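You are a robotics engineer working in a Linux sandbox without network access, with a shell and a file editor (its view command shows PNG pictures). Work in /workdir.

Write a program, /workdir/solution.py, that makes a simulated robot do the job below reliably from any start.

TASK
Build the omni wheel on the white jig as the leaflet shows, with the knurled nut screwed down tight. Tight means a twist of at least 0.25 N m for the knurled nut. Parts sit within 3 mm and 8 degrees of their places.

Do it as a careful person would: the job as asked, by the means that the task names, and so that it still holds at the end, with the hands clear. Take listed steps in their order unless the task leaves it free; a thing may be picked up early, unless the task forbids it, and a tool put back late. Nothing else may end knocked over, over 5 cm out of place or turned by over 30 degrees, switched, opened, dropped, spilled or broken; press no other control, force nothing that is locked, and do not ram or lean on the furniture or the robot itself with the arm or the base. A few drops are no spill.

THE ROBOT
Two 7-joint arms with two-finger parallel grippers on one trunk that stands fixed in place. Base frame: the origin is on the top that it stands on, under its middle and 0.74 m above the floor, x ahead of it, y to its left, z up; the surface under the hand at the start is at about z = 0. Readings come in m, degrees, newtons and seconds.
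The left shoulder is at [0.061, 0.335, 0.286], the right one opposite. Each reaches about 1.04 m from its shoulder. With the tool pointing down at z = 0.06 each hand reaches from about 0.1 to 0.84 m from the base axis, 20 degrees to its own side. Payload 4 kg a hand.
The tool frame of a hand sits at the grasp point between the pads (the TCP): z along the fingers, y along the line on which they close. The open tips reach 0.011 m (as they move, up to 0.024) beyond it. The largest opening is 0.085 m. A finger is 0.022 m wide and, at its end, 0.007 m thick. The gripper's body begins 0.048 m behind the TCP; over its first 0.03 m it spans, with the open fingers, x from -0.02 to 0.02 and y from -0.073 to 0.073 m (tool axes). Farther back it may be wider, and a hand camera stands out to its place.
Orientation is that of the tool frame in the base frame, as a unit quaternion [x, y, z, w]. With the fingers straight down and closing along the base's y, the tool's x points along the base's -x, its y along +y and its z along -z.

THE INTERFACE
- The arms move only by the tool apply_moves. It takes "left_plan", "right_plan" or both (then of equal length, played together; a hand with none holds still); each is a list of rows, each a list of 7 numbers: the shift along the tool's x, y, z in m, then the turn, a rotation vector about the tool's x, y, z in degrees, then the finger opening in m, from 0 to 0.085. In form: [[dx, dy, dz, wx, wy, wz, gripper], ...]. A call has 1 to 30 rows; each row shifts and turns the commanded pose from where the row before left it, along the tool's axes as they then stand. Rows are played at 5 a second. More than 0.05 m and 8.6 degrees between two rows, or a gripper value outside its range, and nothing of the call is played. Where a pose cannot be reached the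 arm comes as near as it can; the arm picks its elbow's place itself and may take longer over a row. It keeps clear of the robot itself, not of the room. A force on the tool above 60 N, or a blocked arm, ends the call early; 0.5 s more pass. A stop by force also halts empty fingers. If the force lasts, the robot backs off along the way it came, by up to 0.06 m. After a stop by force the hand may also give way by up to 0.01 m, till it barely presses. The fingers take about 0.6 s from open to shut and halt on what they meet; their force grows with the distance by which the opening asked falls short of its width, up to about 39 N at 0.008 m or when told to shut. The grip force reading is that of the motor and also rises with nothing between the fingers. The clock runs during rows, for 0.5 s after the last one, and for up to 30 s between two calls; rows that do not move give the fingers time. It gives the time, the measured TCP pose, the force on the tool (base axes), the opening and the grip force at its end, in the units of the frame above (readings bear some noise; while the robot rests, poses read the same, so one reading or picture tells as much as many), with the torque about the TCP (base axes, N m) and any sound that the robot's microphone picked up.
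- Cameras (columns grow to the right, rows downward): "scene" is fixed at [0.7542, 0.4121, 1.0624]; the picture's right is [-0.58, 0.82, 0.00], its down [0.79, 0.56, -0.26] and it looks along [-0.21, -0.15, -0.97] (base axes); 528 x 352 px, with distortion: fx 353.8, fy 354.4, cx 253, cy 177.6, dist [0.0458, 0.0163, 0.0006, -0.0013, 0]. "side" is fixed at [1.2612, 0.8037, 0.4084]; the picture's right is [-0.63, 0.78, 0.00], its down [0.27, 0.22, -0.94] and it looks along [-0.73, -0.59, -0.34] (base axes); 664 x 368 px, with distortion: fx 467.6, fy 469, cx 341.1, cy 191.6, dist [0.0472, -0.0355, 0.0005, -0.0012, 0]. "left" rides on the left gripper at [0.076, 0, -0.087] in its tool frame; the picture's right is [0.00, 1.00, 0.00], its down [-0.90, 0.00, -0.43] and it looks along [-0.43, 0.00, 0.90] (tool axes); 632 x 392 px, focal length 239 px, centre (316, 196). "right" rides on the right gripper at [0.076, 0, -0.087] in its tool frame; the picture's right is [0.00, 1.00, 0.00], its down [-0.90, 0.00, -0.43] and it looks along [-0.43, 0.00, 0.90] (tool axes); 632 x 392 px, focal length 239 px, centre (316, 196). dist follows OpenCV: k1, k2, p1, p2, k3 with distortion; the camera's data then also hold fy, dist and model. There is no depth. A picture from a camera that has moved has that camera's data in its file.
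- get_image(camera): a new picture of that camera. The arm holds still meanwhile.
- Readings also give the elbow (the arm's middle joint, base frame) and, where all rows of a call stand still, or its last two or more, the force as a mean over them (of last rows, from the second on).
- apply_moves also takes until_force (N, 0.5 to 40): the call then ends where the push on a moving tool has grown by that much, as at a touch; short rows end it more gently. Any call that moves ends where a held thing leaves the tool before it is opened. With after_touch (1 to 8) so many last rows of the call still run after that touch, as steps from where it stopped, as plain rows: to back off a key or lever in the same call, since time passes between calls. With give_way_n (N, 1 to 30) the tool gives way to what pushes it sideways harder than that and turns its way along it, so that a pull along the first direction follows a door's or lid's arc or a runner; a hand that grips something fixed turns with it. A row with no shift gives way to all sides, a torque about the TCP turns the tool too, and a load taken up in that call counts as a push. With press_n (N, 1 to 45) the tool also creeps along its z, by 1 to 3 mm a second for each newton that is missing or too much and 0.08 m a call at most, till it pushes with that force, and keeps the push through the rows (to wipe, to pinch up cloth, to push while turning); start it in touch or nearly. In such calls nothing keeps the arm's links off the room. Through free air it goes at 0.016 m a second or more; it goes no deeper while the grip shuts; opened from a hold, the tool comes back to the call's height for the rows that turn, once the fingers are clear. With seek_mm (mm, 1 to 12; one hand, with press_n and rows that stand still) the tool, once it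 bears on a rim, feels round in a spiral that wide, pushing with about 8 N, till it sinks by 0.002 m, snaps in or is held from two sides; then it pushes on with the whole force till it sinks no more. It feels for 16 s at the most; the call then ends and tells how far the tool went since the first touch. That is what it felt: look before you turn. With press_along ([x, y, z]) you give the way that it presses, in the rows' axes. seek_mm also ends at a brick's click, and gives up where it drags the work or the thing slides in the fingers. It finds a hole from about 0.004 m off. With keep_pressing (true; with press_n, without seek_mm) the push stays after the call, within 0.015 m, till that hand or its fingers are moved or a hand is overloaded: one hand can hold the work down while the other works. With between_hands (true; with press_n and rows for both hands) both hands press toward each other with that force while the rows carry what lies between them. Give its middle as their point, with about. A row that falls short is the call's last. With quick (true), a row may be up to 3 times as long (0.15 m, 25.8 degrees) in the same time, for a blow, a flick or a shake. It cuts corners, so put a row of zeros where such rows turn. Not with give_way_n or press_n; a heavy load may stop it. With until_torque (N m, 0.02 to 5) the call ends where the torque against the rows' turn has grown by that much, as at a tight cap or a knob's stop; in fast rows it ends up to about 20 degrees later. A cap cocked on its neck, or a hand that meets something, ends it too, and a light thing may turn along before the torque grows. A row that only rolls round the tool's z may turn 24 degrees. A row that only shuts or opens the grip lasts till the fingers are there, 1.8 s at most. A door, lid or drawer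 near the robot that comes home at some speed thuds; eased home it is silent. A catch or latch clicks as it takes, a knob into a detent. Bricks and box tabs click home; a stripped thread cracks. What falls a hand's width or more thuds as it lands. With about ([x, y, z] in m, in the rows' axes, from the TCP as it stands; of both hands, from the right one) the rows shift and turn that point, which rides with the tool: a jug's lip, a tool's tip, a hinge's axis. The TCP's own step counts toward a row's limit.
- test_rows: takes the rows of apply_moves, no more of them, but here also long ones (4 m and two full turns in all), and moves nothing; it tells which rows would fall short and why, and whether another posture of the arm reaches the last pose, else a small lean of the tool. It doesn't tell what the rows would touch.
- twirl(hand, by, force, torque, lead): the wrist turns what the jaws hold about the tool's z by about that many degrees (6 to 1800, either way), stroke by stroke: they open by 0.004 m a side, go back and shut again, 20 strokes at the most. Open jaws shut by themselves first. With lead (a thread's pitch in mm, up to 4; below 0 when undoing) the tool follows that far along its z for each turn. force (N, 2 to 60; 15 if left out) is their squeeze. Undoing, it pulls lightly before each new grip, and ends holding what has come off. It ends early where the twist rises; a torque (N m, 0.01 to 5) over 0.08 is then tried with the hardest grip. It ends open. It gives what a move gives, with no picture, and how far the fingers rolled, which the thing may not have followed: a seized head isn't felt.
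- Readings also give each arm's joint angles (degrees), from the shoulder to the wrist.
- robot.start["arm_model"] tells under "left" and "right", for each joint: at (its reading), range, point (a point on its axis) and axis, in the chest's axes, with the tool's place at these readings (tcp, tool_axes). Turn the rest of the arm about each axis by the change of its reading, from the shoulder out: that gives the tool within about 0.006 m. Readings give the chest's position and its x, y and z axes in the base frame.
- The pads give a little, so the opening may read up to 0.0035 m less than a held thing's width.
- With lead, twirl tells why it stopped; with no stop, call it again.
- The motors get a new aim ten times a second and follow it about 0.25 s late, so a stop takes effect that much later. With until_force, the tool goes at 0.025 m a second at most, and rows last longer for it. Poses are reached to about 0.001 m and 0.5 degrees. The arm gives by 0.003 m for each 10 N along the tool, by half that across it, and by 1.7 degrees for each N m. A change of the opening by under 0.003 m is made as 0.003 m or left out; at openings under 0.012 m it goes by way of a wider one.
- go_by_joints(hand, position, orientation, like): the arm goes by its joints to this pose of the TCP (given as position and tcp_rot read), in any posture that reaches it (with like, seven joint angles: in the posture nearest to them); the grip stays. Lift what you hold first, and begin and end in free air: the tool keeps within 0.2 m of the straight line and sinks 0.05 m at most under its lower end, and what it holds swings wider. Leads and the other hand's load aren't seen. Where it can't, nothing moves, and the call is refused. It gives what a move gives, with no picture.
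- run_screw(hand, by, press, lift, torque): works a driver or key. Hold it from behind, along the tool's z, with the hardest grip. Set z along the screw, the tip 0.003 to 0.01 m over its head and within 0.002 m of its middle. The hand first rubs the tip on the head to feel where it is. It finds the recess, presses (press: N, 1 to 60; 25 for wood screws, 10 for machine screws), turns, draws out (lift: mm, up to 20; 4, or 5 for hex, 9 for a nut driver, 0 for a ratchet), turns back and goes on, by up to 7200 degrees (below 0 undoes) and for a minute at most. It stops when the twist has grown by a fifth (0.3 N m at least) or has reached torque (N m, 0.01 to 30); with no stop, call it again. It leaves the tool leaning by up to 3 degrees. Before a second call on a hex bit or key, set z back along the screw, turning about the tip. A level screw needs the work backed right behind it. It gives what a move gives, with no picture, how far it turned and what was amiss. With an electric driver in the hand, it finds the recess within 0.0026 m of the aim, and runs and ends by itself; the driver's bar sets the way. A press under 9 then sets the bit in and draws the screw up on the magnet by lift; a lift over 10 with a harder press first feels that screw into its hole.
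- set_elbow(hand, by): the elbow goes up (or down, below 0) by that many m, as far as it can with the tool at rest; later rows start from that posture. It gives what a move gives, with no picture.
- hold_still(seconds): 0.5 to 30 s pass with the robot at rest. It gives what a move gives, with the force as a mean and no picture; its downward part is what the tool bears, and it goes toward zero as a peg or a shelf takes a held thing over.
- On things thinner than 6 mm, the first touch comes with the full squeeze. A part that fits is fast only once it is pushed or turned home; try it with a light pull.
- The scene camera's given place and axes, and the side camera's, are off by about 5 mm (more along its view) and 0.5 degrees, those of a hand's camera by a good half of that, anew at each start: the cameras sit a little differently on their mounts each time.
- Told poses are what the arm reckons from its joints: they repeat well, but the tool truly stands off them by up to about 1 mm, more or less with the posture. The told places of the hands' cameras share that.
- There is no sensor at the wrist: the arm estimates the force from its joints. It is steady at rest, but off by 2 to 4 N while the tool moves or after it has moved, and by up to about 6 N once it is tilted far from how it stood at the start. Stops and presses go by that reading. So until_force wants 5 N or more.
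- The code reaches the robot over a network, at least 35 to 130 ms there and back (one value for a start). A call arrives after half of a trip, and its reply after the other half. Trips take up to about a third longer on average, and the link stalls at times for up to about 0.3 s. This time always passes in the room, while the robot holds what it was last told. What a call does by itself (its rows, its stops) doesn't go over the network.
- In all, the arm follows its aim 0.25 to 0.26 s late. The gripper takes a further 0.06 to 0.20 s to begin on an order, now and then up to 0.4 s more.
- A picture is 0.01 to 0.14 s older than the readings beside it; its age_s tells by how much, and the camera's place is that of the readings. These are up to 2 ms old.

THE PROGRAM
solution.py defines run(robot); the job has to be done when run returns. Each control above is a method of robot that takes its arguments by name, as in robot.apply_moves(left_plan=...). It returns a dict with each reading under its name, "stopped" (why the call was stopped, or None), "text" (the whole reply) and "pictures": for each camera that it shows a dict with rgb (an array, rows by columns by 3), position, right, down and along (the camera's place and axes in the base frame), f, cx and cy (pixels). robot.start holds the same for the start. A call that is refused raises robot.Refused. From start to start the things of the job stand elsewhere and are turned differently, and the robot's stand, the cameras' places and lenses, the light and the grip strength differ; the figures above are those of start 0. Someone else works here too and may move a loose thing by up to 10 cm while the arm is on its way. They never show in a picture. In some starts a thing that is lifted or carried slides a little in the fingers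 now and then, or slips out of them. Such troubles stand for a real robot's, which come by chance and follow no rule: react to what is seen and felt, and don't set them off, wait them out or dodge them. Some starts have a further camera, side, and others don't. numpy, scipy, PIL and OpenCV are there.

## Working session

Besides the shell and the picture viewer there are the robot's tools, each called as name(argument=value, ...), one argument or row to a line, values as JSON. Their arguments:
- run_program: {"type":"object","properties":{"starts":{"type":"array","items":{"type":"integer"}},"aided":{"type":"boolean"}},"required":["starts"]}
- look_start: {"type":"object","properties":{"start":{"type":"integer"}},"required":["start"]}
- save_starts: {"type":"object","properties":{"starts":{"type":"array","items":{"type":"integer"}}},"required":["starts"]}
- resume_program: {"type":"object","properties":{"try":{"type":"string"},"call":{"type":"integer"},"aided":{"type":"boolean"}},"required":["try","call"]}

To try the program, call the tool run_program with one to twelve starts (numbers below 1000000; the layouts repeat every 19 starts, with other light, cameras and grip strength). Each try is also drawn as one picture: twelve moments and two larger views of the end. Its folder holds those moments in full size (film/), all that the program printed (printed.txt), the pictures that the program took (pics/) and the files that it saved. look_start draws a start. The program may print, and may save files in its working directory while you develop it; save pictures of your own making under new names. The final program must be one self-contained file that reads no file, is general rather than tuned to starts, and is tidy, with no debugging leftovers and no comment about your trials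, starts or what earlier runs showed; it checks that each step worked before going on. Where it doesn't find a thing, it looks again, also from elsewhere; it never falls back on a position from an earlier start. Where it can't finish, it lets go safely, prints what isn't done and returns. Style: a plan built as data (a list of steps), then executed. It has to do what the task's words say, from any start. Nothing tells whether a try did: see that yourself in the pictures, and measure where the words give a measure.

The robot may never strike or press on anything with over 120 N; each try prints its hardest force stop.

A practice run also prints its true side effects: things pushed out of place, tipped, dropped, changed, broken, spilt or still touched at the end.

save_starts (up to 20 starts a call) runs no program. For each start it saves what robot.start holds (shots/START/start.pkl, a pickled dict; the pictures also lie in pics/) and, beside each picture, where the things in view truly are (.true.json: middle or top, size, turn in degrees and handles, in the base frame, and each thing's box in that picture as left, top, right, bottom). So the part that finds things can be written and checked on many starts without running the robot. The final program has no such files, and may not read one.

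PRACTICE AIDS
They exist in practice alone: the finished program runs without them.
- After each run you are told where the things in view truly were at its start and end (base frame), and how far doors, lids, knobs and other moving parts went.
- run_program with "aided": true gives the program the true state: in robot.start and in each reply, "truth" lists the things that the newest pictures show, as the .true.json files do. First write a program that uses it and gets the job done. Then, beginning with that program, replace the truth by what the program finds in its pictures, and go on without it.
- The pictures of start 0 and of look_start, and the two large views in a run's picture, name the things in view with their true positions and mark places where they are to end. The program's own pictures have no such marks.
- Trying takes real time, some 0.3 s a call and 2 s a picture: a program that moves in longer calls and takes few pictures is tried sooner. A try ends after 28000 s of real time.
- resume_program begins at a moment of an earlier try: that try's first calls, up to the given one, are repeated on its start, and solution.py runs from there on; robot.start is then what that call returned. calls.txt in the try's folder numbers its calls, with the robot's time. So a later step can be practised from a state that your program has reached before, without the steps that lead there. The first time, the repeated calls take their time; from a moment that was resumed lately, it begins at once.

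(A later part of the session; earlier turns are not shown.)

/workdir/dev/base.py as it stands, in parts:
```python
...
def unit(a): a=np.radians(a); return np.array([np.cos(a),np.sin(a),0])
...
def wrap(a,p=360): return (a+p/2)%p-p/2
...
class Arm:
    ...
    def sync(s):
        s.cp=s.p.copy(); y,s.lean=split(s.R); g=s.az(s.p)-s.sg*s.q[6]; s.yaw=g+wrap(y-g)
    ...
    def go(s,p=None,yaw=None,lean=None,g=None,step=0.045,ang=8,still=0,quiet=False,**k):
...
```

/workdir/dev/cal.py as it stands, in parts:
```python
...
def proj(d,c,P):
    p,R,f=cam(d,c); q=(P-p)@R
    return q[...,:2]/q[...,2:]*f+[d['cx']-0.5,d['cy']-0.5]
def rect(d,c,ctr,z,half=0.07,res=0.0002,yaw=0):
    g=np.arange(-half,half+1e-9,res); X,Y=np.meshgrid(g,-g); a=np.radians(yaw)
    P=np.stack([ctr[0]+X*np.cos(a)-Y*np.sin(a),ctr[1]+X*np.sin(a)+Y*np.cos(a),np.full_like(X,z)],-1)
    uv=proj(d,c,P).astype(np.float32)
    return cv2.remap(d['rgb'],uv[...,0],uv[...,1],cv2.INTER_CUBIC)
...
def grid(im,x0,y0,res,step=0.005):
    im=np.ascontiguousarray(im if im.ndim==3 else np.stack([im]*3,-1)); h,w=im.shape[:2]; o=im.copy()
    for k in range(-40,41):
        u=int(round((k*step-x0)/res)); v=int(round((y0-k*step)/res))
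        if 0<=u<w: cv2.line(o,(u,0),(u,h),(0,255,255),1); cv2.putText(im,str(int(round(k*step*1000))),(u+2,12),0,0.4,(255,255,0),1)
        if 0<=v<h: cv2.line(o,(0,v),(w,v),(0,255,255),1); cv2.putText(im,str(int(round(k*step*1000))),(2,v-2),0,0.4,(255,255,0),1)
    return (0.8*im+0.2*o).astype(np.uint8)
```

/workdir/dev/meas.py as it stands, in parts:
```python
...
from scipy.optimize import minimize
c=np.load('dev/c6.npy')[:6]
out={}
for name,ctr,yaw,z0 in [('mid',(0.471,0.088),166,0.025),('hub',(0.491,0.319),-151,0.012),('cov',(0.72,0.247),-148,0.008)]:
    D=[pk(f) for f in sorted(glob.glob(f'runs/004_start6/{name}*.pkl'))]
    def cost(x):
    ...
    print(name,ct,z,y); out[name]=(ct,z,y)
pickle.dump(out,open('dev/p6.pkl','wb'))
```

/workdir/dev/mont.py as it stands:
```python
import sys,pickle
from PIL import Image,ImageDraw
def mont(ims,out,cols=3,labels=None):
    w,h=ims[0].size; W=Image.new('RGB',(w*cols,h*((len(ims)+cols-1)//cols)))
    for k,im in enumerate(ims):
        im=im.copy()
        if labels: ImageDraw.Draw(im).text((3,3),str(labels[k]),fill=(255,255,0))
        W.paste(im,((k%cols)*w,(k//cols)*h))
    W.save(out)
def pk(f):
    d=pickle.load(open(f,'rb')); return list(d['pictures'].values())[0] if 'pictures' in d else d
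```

View /workdir/t0.png

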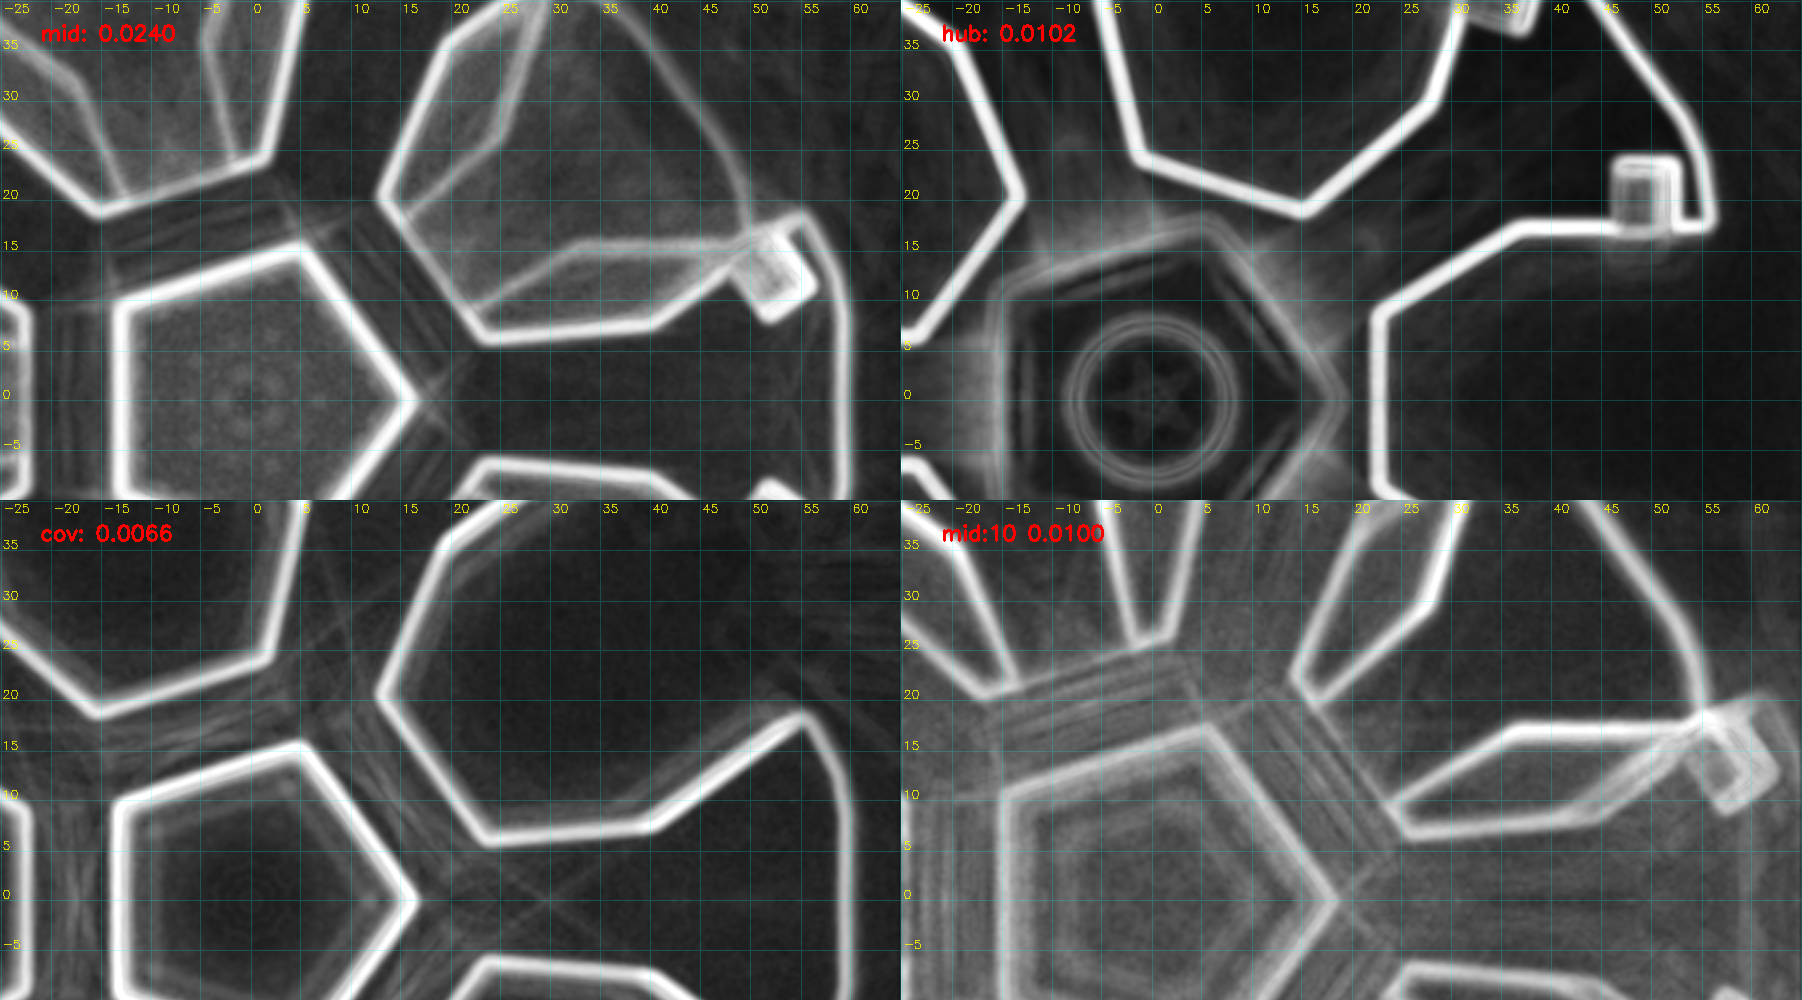

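```bash
cd /workdir; cat > dev/zs.py <<'EOF'
import sys; sys.path.insert(0,'dev')
from cal import *
c=np.load('dev/c6.npy')[:6]; out=pickle.load(open('dev/p6.pkl','rb'))
out['jig']=((0.5057,0.20195),0.006,180)
from scipy.ndimage import map_coordinates
def scan(name,shape,rs,zs):
    ct,z0,y=out[name]; D=[pk(f) for f in sorted(glob.glob(f'runs/004_start6/{name}*.pkl'))]
    L=[np.log(d['rgb'].astype(np.float32)+15) for d in D]
    if shape=='c':
        a=np.linspace(0,2*np.pi,60,endpoint=False); N=np.c_[np.cos(a),np.sin(a)]; B=N
    else:
        a=np.radians(y+36+72*np.repeat(np.arange(5),12)); t=np.tile(np.linspace(-0.55,0.55,12),5); N=np.c_[np.cos(a),np.sin(a)]; B=N+t[:,None]*np.c_[-N[:,1],N[:,0]]
    S=np.zeros((len(zs),len(rs)))
    for i,z in enumerate(zs):
        P=np.concatenate([ct+rs[:,None,None]/1000*B,np.full((len(rs),60,1),z/1000)],-1)
        for d,l in zip(D,L):
            uv=proj(d,c,P).astype(np.float32); v=cv2.remap(l,uv[...,0],uv[...,1],cv2.INTER_CUBIC)
            S[i]+=np.sqrt(np.minimum(np.linalg.norm(np.gradient(v,axis=0),axis=-1),0.15)).mean(1)
    from scipy.ndimage import maximum_filter
    pk_=np.argwhere((S==maximum_filter(S,(9,9))))
    pk_=sorted(pk_,key=lambda k:-S[tuple(k)])[:4]
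    print(name,shape,[(round(zs[i],2),round(rs[j],2),round(S[i,j],2)) for i,j in pk_].__repr__().replace('np.float64',''))
scan('hub','p',np.arange(10,15,0.1),np.arange(5,55,0.25))
scan('hub','c',np.arange(4,8,0.1),np.arange(40,66,0.25))
scan('mid','p',np.arange(11,16,0.1),np.arange(-3,28,0.25))
scan('cov','p',np.arange(11,16,0.1),np.arange(-3,12,0.25))
scan('jig','p',np.arange(4,10,0.1),np.arange(10,36,0.25))
scan('jig','c',np.arange(17,25,0.1),np.arange(0,30,0.25))
scan('jig','c',np.arange(40,48,0.1),np.arange(-3,12,0.25))
ims=[]
for f in ['tray1','tray2','tray3']:
    d=pk(f'runs/004_start6/{f}.pkl')
    im=rect(d,c,(0.3385,0.175),0.017,0.045,0.00015); ims.append(Image.fromarray(grid(im,-0.045,0.045,0.00015)))
for f,ct,z in [('wash0',(0.872,0.147),0.007),('nut0',(0.954,0.076),0.013)]:
    d=pk(f'runs/004_start6/{f}.pkl')
    im=rect(d,c,ct,z,0.03,0.0001); ims.append(Image.fromarray(grid(im,-0.03,0.03,0.0001)))
d=pk('runs/004_start6/hub3.pkl'); ims.append(Image.fromarray(d['rgb']).crop((206,86,426,306)).resize((601,601),Image.LANCZOS))
mont(ims,'t0.png',3)
EOF
python3 dev/zs.py
```

```text
hub p [((41.0), (12.4), (1.54)), ((50.5), (11.5), (1.16)), ((18.25), (14.5), (1.14)), ((29.25), (13.6), (1.13))]
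hub c [((61.0), (4.9), (1.57)), ((59.5), (5.7), (1.43)), ((43.25), (6.0), (1.42)), ((52.25), (5.8), (1.31))]
mid p [((24.5), (13.0), (2.16)), ((11.5), (14.6), (1.48)), ((14.75), (14.2), (1.47)), ((9.25), (14.7), (1.46))]
cov p [((6.5), (13.4), (1.33)), ((-1.75), (14.2), (1.08)), ((-1.75), (11.0), (0.62)), ((11.75), (14.7), (0.61))]
jig p [((28.0), (7.2), (2.05)), ((21.0), (8.1), (1.46)), ((19.0), (7.3), (1.29)), ((20.75), (4.3), (0.8))]
jig c [((19.5), (21.7), (1.11)), ((12.25), (23.2), (0.79)), ((28.0), (20.3), (0.77)), ((24.5), (23.4), (0.75))]
jig c [((4.75), (45.3), (2.37)), ((-1.75), (40.4), (0.52)), ((0.0), (40.0), (0.51))]
```

View /workdir/t0.png

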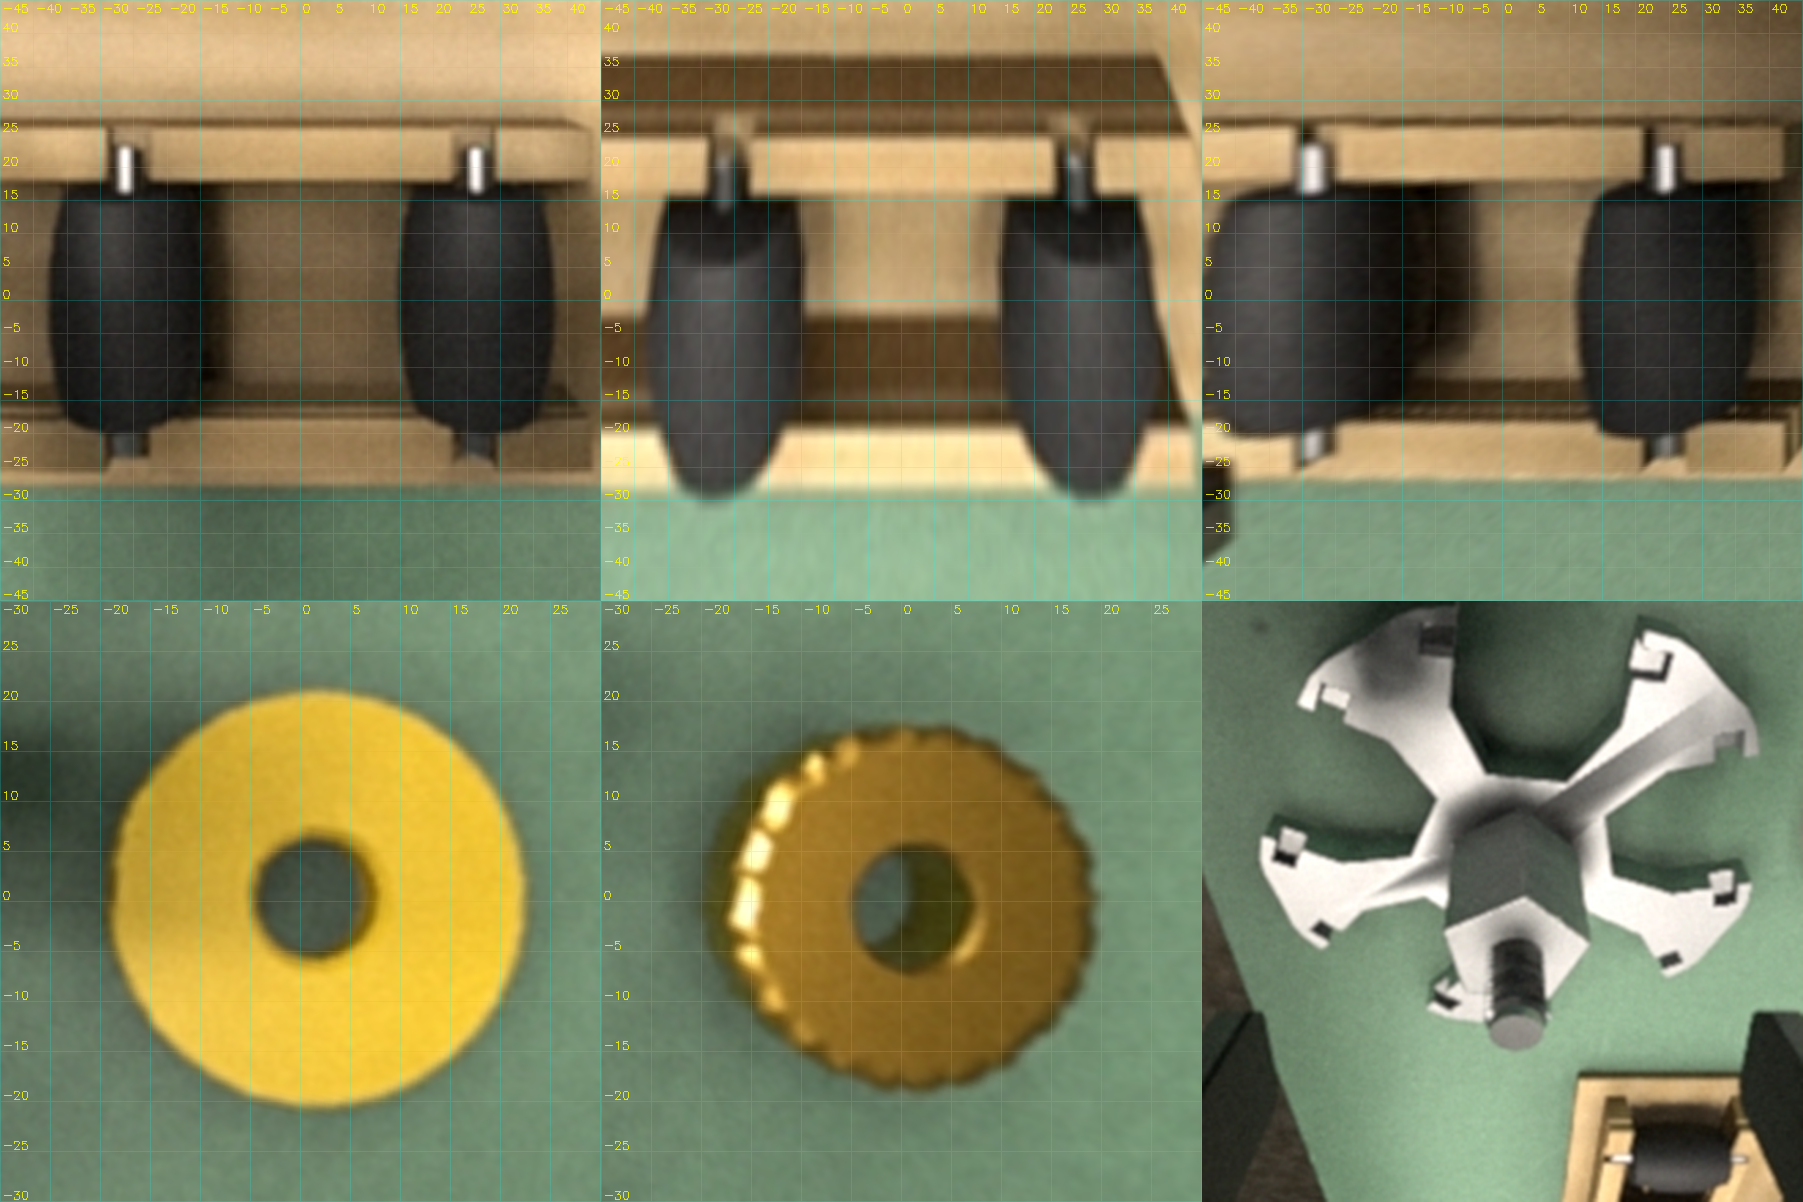

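```bash
cd /workdir
cat > dev/e4.py <<'EOF'
def tip(w):
    s=-0.096+w/2/0.05715; return 0.011+0.05715*(np.sqrt(1-s*s)-0.7627)
def exact(A,p,yaw,lean=(0,0),n=2):
    p=np.array(p,float)
    for i in range(n):
        A.sync(); A.go(p,yaw,lean,still=1,quiet=True)
        print('   exact',((A.p-p)*1000).round(2),end='')
    print(); A.sync(); A.cp=p; A.yaw=yaw; A.lean=np.array(lean,float)
def tr(d,name,near):
    t=[t for t in d.get('truth',[]) if t['name']==name]
    if t:
        t=min(t,key=lambda t:np.linalg.norm(np.array(t['centre'][:2])-near[:2])); print('   TRUE',name,t['centre'],t['yaw'],t['tilt'],t['foot_top_z'])
def look(A,name,what,near):
    d=A.r.get_image(camera=A.h); tr(d,what,np.array(near)); d=d['pictures'][A.h]
    d['tp']=A.p; d['tR']=A.R; d['w']=A.d[A.h+'_grip_width']; pickle.dump(d,open(name+'.pkl','wb'))
def run(robot):
    import time; t0=time.time()
    L=Arm(robot,'left'); Rr=Arm(robot,'right')
    Rr.go([0.376,-0.17,0.45],quiet=True)
    J=np.array([0.5057,0.20195,0]); Z=np.array([0,0,1.])
    L.go([0.6,0.30,0.15],0)
    for w in (0.0,0.024,0.048,0.085):
        L.go([0.6,0.30,0.04],0,g=w,still=3,quiet=True); L.sync()
        look(L,f'fing{int(w*1000)}','none',J)
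        L.go([0.6,0.30,tip(w)-0.003],step=0.005,still=2); print('tip',w,tip(w),L.p[2])
        L.go([0.6,0.30,0.04],quiet=True)
    L.go([0.6,0.30,0.12],quiet=True)
    H=np.array([0.48984,0.31824,0]); hy=-150.75+144   # vertex direction
    yaw=hy+18  # closing axis along a vertex direction: tool y = unit(yaw-90) = unit(hy-72)
    off=unit(hy-72)*0.00146
    L.go(H+off+Z*0.12,yaw,g=0.05); exact(L,H+off+Z*0.09,yaw)
    look(L,'hub_above','hub plate',H)
    L.go(H+off+Z*0.040,step=0.02,still=1)
    L.go(g=0.0,still=2); print(L.d['left_grip_force'])
    look(L,'hub_grip','hub plate',H)
    L.go(H+off+Z*0.10,step=0.02,still=2)
    look(L,'hub_held','hub plate',H)
    dy=36-hy-72+0  # target vertex direction -36
    hy2=-36; yaw2=hy2+18; off2=unit(hy2-72)*0.00146
    L.go(J+off2+Z*0.10,yaw2); exact(L,J+off2+Z*0.075,yaw2,n=3)
    look(L,'hub_over','hub plate',J)
    L.go(J+off2+Z*0.057,step=0.003,still=2)
    look(L,'hub_down','hub plate',J)
    L.go(g=0.045,still=2); L.go(J+Z*0.11)
    look(L,'hub_done','hub plate',J)
    print('real',time.time()-t0)
    for k in range(5):
        Rl=np.array([0.365-0.0523*k,0.259,0])
        y=-90
        L.go(Rl+Z*0.12,y,g=0.036); exact(L,Rl+Z*0.07,y,n=1)
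        if k<2: look(L,f'r{k}_above','wheel roller',Rl)
        L.go(Rl+Z*(0.018-0.006+0.0242),step=0.02,still=1)
        L.go(g=0.0,still=2)
        L.go(Rl+Z*0.12,step=0.02)
        look(L,f'r{k}_held','wheel roller',L.p)
        a=[180,108,36,-36,-108][k]; y=wrap(a+90+20,180)-20
        S=J+unit(a)*0.0493
        L.go(S+Z*0.12,y,quiet=True); exact(L,S+Z*(0.05+0.0182),y)
        look(L,f'r{k}_over','wheel roller',S)
        L.go(S+Z*(0.0265+0.0182),step=0.004,still=2)
        look(L,f'r{k}_down','wheel roller',S)
        L.go(g=0.030,still=2); L.go(S+Z*0.11,step=0.02)
        look(L,f'r{k}_done','wheel roller',S)
    print('real',time.time()-t0)
EOF
cat dev/base.py dev/e4.py > solution.py
```

```text
(no output)
```

run_program(
  starts=[6],
  aided=true,
)

```text
start 6: the program ran to its end; ended at 137 s after 115 calls; force stops 0; side effects: none; picture: runs/005_start6/film.png
truly, at the start (base frame, m): hub plate middle [0.491, 0.319, 0.031], turned -151.0 degrees; middle plate middle [0.471, 0.088, 0.013], turned 166.0 degrees; cover plate middle [0.72, 0.247, 0.004], turned -148.0 degrees; thrust washer middle [0.872, 0.147, 0.004], turned 16.0 degrees; wheel roller middle [0.365, 0.259, 0.018], turned 180.0 degrees; wheel roller middle [0.312, 0.259, 0.018], turned 180.0 degrees; wheel roller middle [0.261, 0.259, 0.018], turned 180.0 degrees; wheel roller middle [0.208, 0.259, 0.018], turned 180.0 degrees; wheel roller middle [0.156, 0.259, 0.018], turned 180.0 degrees; wheel roller middle [0.365, 0.175, 0.018], turned 180.0 degrees; wheel roller middle [0.312, 0.175, 0.018], turned 180.0 degrees; wheel roller middle [0.261, 0.175, 0.018], turned 180.0 degrees; wheel roller middle [0.208, 0.175, 0.018], turned 180.0 degrees; wheel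 roller middle [0.156, 0.175, 0.018], turned 180.0 degrees; knurled nut middle [0.954, 0.076, 0.007], turned -49.0 degrees; leaflet middle [0.557, -0.176, 0.133], turned -178.0 degrees
truly, at the end (base frame, m): hub plate middle [0.463, 0.206, 0.047], turned -152.0 degrees; middle plate middle [0.461, 0.068, 0.013], turned 160.0 degrees; cover plate middle [0.72, 0.247, 0.004], turned -148.0 degrees; thrust washer middle [0.872, 0.147, 0.004], turned 16.0 degrees; wheel roller middle [0.424, 0.181, 0.013], turned -56.0 degrees; wheel roller middle [0.433, 0.24, 0.013], turned -40.0 degrees; wheel roller middle [0.261, 0.259, 0.018], turned 180.0 degrees; wheel roller middle [0.208, 0.259, 0.018], turned 180.0 degrees; wheel roller middle [0.156, 0.259, 0.018], turned 180.0 degrees; wheel roller middle [0.365, 0.175, 0.018], turned 180.0 degrees; wheel roller middle [0.312, 0.175, 0.018], turned 180.0 degrees; wheel roller middle [0.261, 0.175, 0.018], turned 180.0 degrees; wheel roller middle [0.208, 0.175, 0.018], turned 180.0 degrees; wheel roller middle [0.156, 0.175, 0.018], turned 180.0 degrees; knurled nut middle [0.954, 0.076, 0.007], turned -49.0 degrees; leaflet middle [0.557, -0.176, 0.133], turned -178.0 degrees
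q [-40  32 -87 145  49  46   2]
l [0.2081 0.259  0.0362] -90 [0. 0.] err [23.7 -2.8 79.6] [-0.49 -0.49 -2.27] F [-1.2, 1.0, 0.0] w 0.0 t 104.0 q [-40  32 -87 145  49  46   2]
l [0.2081 0.259  0.12  ] -90 [0. 0.] err [23.1 -2.7 80.5] [-0.41 -0.41 -2.27] F [0.0, -0.9, -0.9] w 0.0 t 105.5 q [ -59   33 -114  134   33   65   13]
   TRUE wheel roller [0.208, 0.259, 0.018] 180.0 90 [0.005, 0.032]
   exact [-0.38  0.03  0.6 ]   exact [ 0.72 -0.37 -0.2 ]
   TRUE wheel roller [0.489, 0.249, 0.028] -72.0 90 [0.014, 0.042]
l [0.5456 0.173  0.0447] 54 [0. 0.] err [ 0.1 -0.3  0.2] [-0.2 -0.1  0.1] F [-1.6, 0.3, 1.2] w 0.0 t 114.3 q [  0  49 -30  92  31  48 -96]
   TRUE wheel roller [0.489, 0.249, 0.028] -72.0 90 [0.014, 0.042]
l [0.5456 0.173  0.0447] 54 [0. 0.] err [ 2.3 -1.5  1.3] [-0.51 -0.    0.1 ] F [1.7, -1.3, 0.8] w 0.0292 t 115.9 q [  0  49 -30  91  31  47 -96]
l [0.5456 0.173  0.11  ] 54 [0. 0.] err [0.5 0.2 0.4] [-0.26 -0.   -0.  ] F [-1.0, -0.6, -0.6] w 0.03 t 117.3 q [ -2  44 -34  89  28  56 -94]
   TRUE wheel roller [0.49, 0.25, 0.028] -72.0 90 [0.014, 0.042]
l [0.1558 0.259  0.12  ] -90 [0. 0.] err [ 66.4 -15.5   0.4] [ -0.16  -0.49 -23.99] F [-0.5, -1.1, 0.3] w 0.036 t 121.1 q [-37  30 -87 145  46  44 -20]
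   exact [ 65.2 -16.1  49.1]
l [0.1558 0.259  0.0362] -90 [0. 0.] err [ 66.2 -16.8  81.2] [ -0.33  -0.49 -23.57] F [-0.6, -0.4, 0.1] w 0.036 t 122.6 q [-36  32 -88 145  48  45 -24]
l [0.1558 0.259  0.0362] -90 [0. 0.] err [ 66.2 -16.7  81.1] [ -0.33  -0.49 -23.57] F [-0.6, -0.3, 0.1] w 0.0 t 124.2 q [-36  32 -88 145  48  45 -24]
l [0.1558 0.259  0.12  ] -90 [0. 0.] err [ 67.3 -16.5  81.3] [ -0.41  -0.41 -23.57] F [0.1, -0.5, -0.2] w 0.0 t 125.8 q [ -55   33 -114  134   33   65  -13]
   TRUE wheel roller [0.208, 0.259, 0.018] 180.0 90 [0.005, 0.032]
   exact [0.03 0.04 0.6 ]   exact [ 0.23 -0.36 -0.3 ]
   TRUE wheel roller [0.443, 0.199, 0.012] -176.0 90 [-0.005, 0.028]
l [0.4905 0.1551 0.0447] -18 [0. 0.] err [ 0.1 -0.3  3.6] [ 0.32 -0.17 -0.17] F [-2.6, -0.8, 8.5] w 0.0 t 133.3 q [-10  55 -54 100  54  55 -49]
   TRUE wheel roller [0.438, 0.193, 0.02] 180.0 69 [-0.004, 0.044]
l [0.4905 0.1551 0.0447] -18 [0. 0.] err [-0.9 -5.6  8.2] [ 0.49  0.15 -0.05] F [-4.9, -6.4, 8.3] w 0.0288 t 135.4 q [ -9  54 -54 100  54  56 -50]
l [0.4905 0.1551 0.11  ] -18 [0. 0.] err [ 0.3 -0.1 -0.1] [ 0.    0.   -0.05] F [-0.6, 0.7, -0.8] w 0.03 t 136.7 q [-12  50 -59  98  48  62 -45]
   TRUE wheel roller [0.424, 0.181, 0.013] -56.0 99 [-0.003, 0.028]
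real 105.78938436508179
```

```bash
cd /workdir; cut -c1-150 runs/005_start6/printed.txt | head -64
```

```text
l [0.6  0.3  0.15] 0 [0. 0.] err [-0.1 -0.2  0.9] [0.11 0.23 0.34] F [-0.8, -0.3, -0.5] w 0.0852 t 7.7 q [ -3  40 -11  80   8  61  -9]
l [0.6    0.3    0.0213] 0 [ 0. -0.] err [-0.4 -0.5  2.8] [0. 0. 0.] F [-4.3, -0.1, 7.5] w 0.0 t 11.3 q [ -3  50 -10  86  11  45 -11]
tip 0.0 0.024297738235929144 0.0241
l [0.6    0.3    0.0212] 0 [ 0. -0.] err [-0.1 -0.2  3. ] [ 0.12  0.   -0.57] F [-3.3, -0.9, 6.6] w 0.024 t 15.2 q [ -3  50 -10  86  11  45 -12]
tip 0.024 0.024189291946683115 0.0242
l [0.6    0.3    0.0185] 0 [ 0. -0.] err [ 0.1 -0.5  2.9] [0.11 0.   0.  ] F [-3.9, -1.7, 6.3] w 0.0484 t 19.4 q [ -2  51 -10  86  11  45 -12]
tip 0.048 0.021479884492898685 0.0214
l [0.6   0.3   0.008] 0 [0. 0.] err [-0.5 -0.1  3. ] [-0.   -0.11  0.46] F [-2.7, -0.1, 6.7] w 0.0852 t 24.1 q [ -2  52  -9  86  11  43 -11]
tip 0.085 0.010956108132341092 0.011
l [0.4901 0.3168 0.12  ] 11 [0. 0.] err [-0.3  0.6  0.5] [ 0.03 -0.11  0.23] F [-0.5, 0.0, -0.5] w 0.05 t 27.3 q [ -6  30 -10 105   7  45 -19]
   exact [-0.12 -0.31 -0.2 ]   exact [ 0.58  0.59 -0.4 ]
   TRUE hub plate [0.491, 0.319, 0.031] -151.0 0 [0.0, 0.063]
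l [0.4901 0.3168 0.04  ] 11 [0. 0.] err [0.3 0.3 0. ] [ 0.    0.   -0.11] F [-0.8, -0.5, 0.1] w 0.05 t 30.6 q [ -4  39  -7 109   9  33 -21]
l [0.4901 0.3168 0.04  ] 11 [0. 0.] err [ 0.2  0.4 -0.1] [ 0.11  0.01 -0.11] F [-0.6, -0.7, 0.8] w 0.0292 t 32.2 q [ -4  39  -7 109   9  33 -21]
24.4
   TRUE hub plate [0.491, 0.319, 0.031] -151.0 0 [0.0, 0.063]
l [0.4901 0.3168 0.1   ] 11 [0. 0.] err [-0.2  0.4 -0.3] [ 0.    0.   -0.11] F [-0.4, -0.4, -3.0] w 0.0292 t 33.8 q [ -5  32  -9 106   7  42 -20]
   TRUE hub plate [0.49, 0.319, 0.091] -151.0 0 [0.06, 0.123]
l [0.5052 0.2006 0.1   ] -18 [0. 0.] err [ 1.  -0.2 -0.3] [ 0.13  0.1  -0.39] F [-1.1, -0.6, -1.3] w 0.0292 t 35.4 q [  6  36 -16  99  13  46 -10]
   exact [-0.85  0.74  0.  ]   exact [ 0.85 -0.36 -0.2 ]   exact [0.05 0.24 0.4 ]
   TRUE hub plate [0.507, 0.202, 0.067] 180.0 1 [0.035, 0.099]
l [0.5052 0.2006 0.057 ] -18 [0. 0.] err [ 0.2 -0.1  3.3] [-0.24 -0.08 -0.05] F [-2.5, -0.5, 4.4] w 0.0292 t 40.6 q [  6  40 -15 101  14  40 -10]
   TRUE hub plate [0.507, 0.202, 0.051] 180.0 0 [0.02, 0.083]
l [0.5052 0.2006 0.057 ] -18 [0. 0.] err [0.1 0.1 3.5] [-0.24 -0.08 -0.05] F [-1.2, -0.5, 0.3] w 0.0456 t 42.5 q [  6  40 -15 101  14  40 -10]
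l [0.5057 0.202  0.11  ] -18 [0. 0.] err [0.  0.3 0.8] [-0.23  0.04 -0.05] F [-0.4, -0.6, -1.5] w 0.0456 t 43.4 q [  5  35 -16  99  12  48  -9]
   TRUE hub plate [0.507, 0.202, 0.051] 180.0 0 [0.02, 0.083]
real 28.450627326965332
l [0.365 0.259 0.12 ] -90 [0. 0.] err [-0.4 -0.1  0.8] [-0.16 -0.    0.  ] F [0.1, -0.6, -0.6] w 0.0364 t 46.1 q [-18  23 -39 125  23  39  52]
   exact [ 0.6 -0.2 -0.1]
   TRUE wheel roller [0.365, 0.259, 0.018] 180.0 90 [0.005, 0.032]
l [0.365  0.259  0.0362] -90 [0. 0.] err [-0.2 -0.9 -0.4] [-0.    0.16 -0.16] F [-1.4, -0.2, 0.9] w 0.0364 t 48.5 q [ -5  34 -24 131  38  22  39]
l [0.365  0.259  0.0362] -90 [0. 0.] err [ 0.  -0.4 -0.3] [-0.    0.16 -0.16] F [-1.7, -0.5, 0.8] w 0.0232 t 50.0 q [ -5  34 -24 130  38  22  39]
l [0.365 0.259 0.12 ] -90 [0. 0.] err [-0.4 -0.4 -0.1] [-0.    0.16 -0.16] F [-1.3, -0.3, -1.7] w 0.0232 t 51.6 q [-18  23 -39 126  23  38  52]
   TRUE wheel roller [0.364, 0.259, 0.103] 180.0 90 [0.089, 0.116]
   exact [-0.6   0.45 -0.  ]   exact [-0.5   0.65  0.1 ]
   TRUE wheel roller [0.455, 0.202, 0.051] 180.0 90 [0.037, 0.065]
l [0.4564 0.202  0.0447] -90 [0. 0.] err [-0.3  0.5  0.9] [ 0.16  0.16 -0.08] F [-2.8, -0.3, 1.8] w 0.0232 t 57.1 q [ -3  41 -30 111  34  36  41]
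   TRUE wheel roller [0.455, 0.202, 0.028] 180.0 90 [0.014, 0.042]
l [0.4564 0.202  0.0447] -90 [0. 0.] err [-2.9  0.6  0.5] [-0.24 -0.08 -0.08] F [-5.6, 0.3, 3.6] w 0.0292 t 58.6 q [ -3  41 -30 111  33  37  41]
l [0.4564 0.202  0.11  ] -90 [0. 0.] err [0.1 0.4 0.1] [ 0.16  0.   -0.16] F [0.0, -0.5, -0.4] w 0.03 t 59.9 q [ -7  35 -36 108  27  46  46]
   TRUE wheel roller [0.455, 0.202, 0.028] 180.0 90 [0.014, 0.042]
l [0.3127 0.259  0.12  ] -90 [0. 0.] err [0.  0.2 0.3] [ 0.32  0.   -0.16] F [0.2, -0.8, -0.3] w 0.036 t 61.4 q [-19  18 -42 134  21  34  50]
   exact [-1.1 -0.3  0.2]
   TRUE wheel roller [0.312, 0.259, 0.018] 180.0 90 [0.005, 0.032]
l [0.3127 0.259  0.0362] -90 [0. 0.] err [-1.4  0.3  0. ] [-0.32 -0.   -0.16] F [-1.0, -0.6, 0.6] w 0.036 t 63.8 q [  0  31 -20 140  42  15  32]
l [0.3127 0.259  0.0362] -90 [0. 0.] err [-0.3 -0.3  0. ] [-0.32 -0.   -0.16] F [-1.1, -0.5, 0.1] w 0.0232 t 65.3 q [  0  31 -20 139  41  15  32]
l [0.3127 0.259  0.12  ] -90 [0. 0.] err [-0.8 -0.9  0.3] [-0.32 -0.   -0.16] F [-1.2, -0.4, -1.6] w 0.0232 t 66.9 q [-19  18 -42 134  21  35  50]
   TRUE wheel roller [0.311, 0.258, 0.103] -180.0 90 [0.088, 0.117]
   exact [-1.07 -0.24 -0.5 ]   exact [ 0.13  0.26 -0.4 ]
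   TRUE wheel roller [0.49, 0.249, 0.05] -72.0 90 [0.036, 0.064]
l [0.4905 0.2488 0.0447] 18 [0. 0.] err [0.  1.  1.2] [-0.28  0.3   0.28] F [-2.1, 0.7, 3.7] w 0.0232 t 74.7 q [  5  39  -7 108   8  34 -35]
   TRUE wheel roller [0.49, 0.249, 0.028] -72.0 90 [0.014, 0.042]
l [0.4905 0.2488 0.0447] 18 [0. 0.] err [-0.9  2.5  1.1] [ 0.02 -0.11  0.28] F [-3.1, 2.6, 3.9] w 0.0296 t 76.1 q [  5  39  -7 107   8  34 -35]
l [0.4905 0.2488 0.11  ] 18 [0. 0.] err [0.2 0.6 0.8] [-0.02  0.11  0.28] F [-0.7, -1.0, -0.7] w 0.03 t 77.4 q [  5  32  -8 104   6  44 -34]
   TRUE wheel roller [0.49, 0.25, 0.028] -72.0 90 [0.014, 0.042]
l [0.2604 0.259  0.12  ] -90 [0. 0.] err [-0.1  1.3 -0.4] [0.24 0.08 0.08] F [-0.5, -1.0, 0.1] w 0.036 t 80.9 q [-22  12 -46 142  18  31  51]
   exact [ 0.9 -0.8 -0.2]
l [0.2604 0.259  0.0362] -90 [0. 0.] err [ 0.7 -0.5 31.8] [-0.41 -0.08  0.16] F [-0.7, -0.7, 2.7] w 0.036 t 85.3 q [-32  56 -86 145  71  60 -17]
l [0.2604 0.259  0.0362] -90 [0. 0.] err [ 1.2 -0.7 31.8] [-0.41 -0.08  0.16] F [-1.3, -0.7, 2.4] w 0.0 t 86.9 q [-32  56 -86 145  71  60 -17]
l [0.2604 0.259  0.12  ] -90 [0. 0.] err [ 1.4 -0.6 32.3] [-0.32 -0.    0.16] F [-0.4, 0.0, -0.5] w 0.0 t 88.4 q [ -43   49 -105  137   51   69   -2]
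   TRUE wheel roller [0.261, 0.259, 0.018] 180.0 90 [0.005, 0.032]
   exact [-0.38 -1.03  0.2 ]   exact [0.32 0.17 0.5 ]
   TRUE wheel roller [0.49, 0.25, 0.028] -72.0 90 [0.014, 0.042]
l [0.5456 0.2309 0.0447] -54 [0. 0.] err [0.1 1.  0.4] [0.36 0.2  0.1 ] F [-1.0, -1.4, 1.6] w 0.0 t 94.8 q [-24  67 -70  94  67  70  -8]
```

```bash
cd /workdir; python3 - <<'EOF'
import sys,glob; sys.path.insert(0,'dev')
from mont import *
ns=['fing24','hub_held','hub_over','hub_done','r0_above','r0_held','r0_over','r0_down','r0_done','r1_over','r1_down','r1_done']
mont([Image.fromarray(pk(f'runs/005_start6/{n}.pkl')['rgb']).crop((196,112,436,352)).resize((480,480),Image.LANCZOS) for n in ns],'t0.png',4,ns)
EOF
```

```text
(no output)
```

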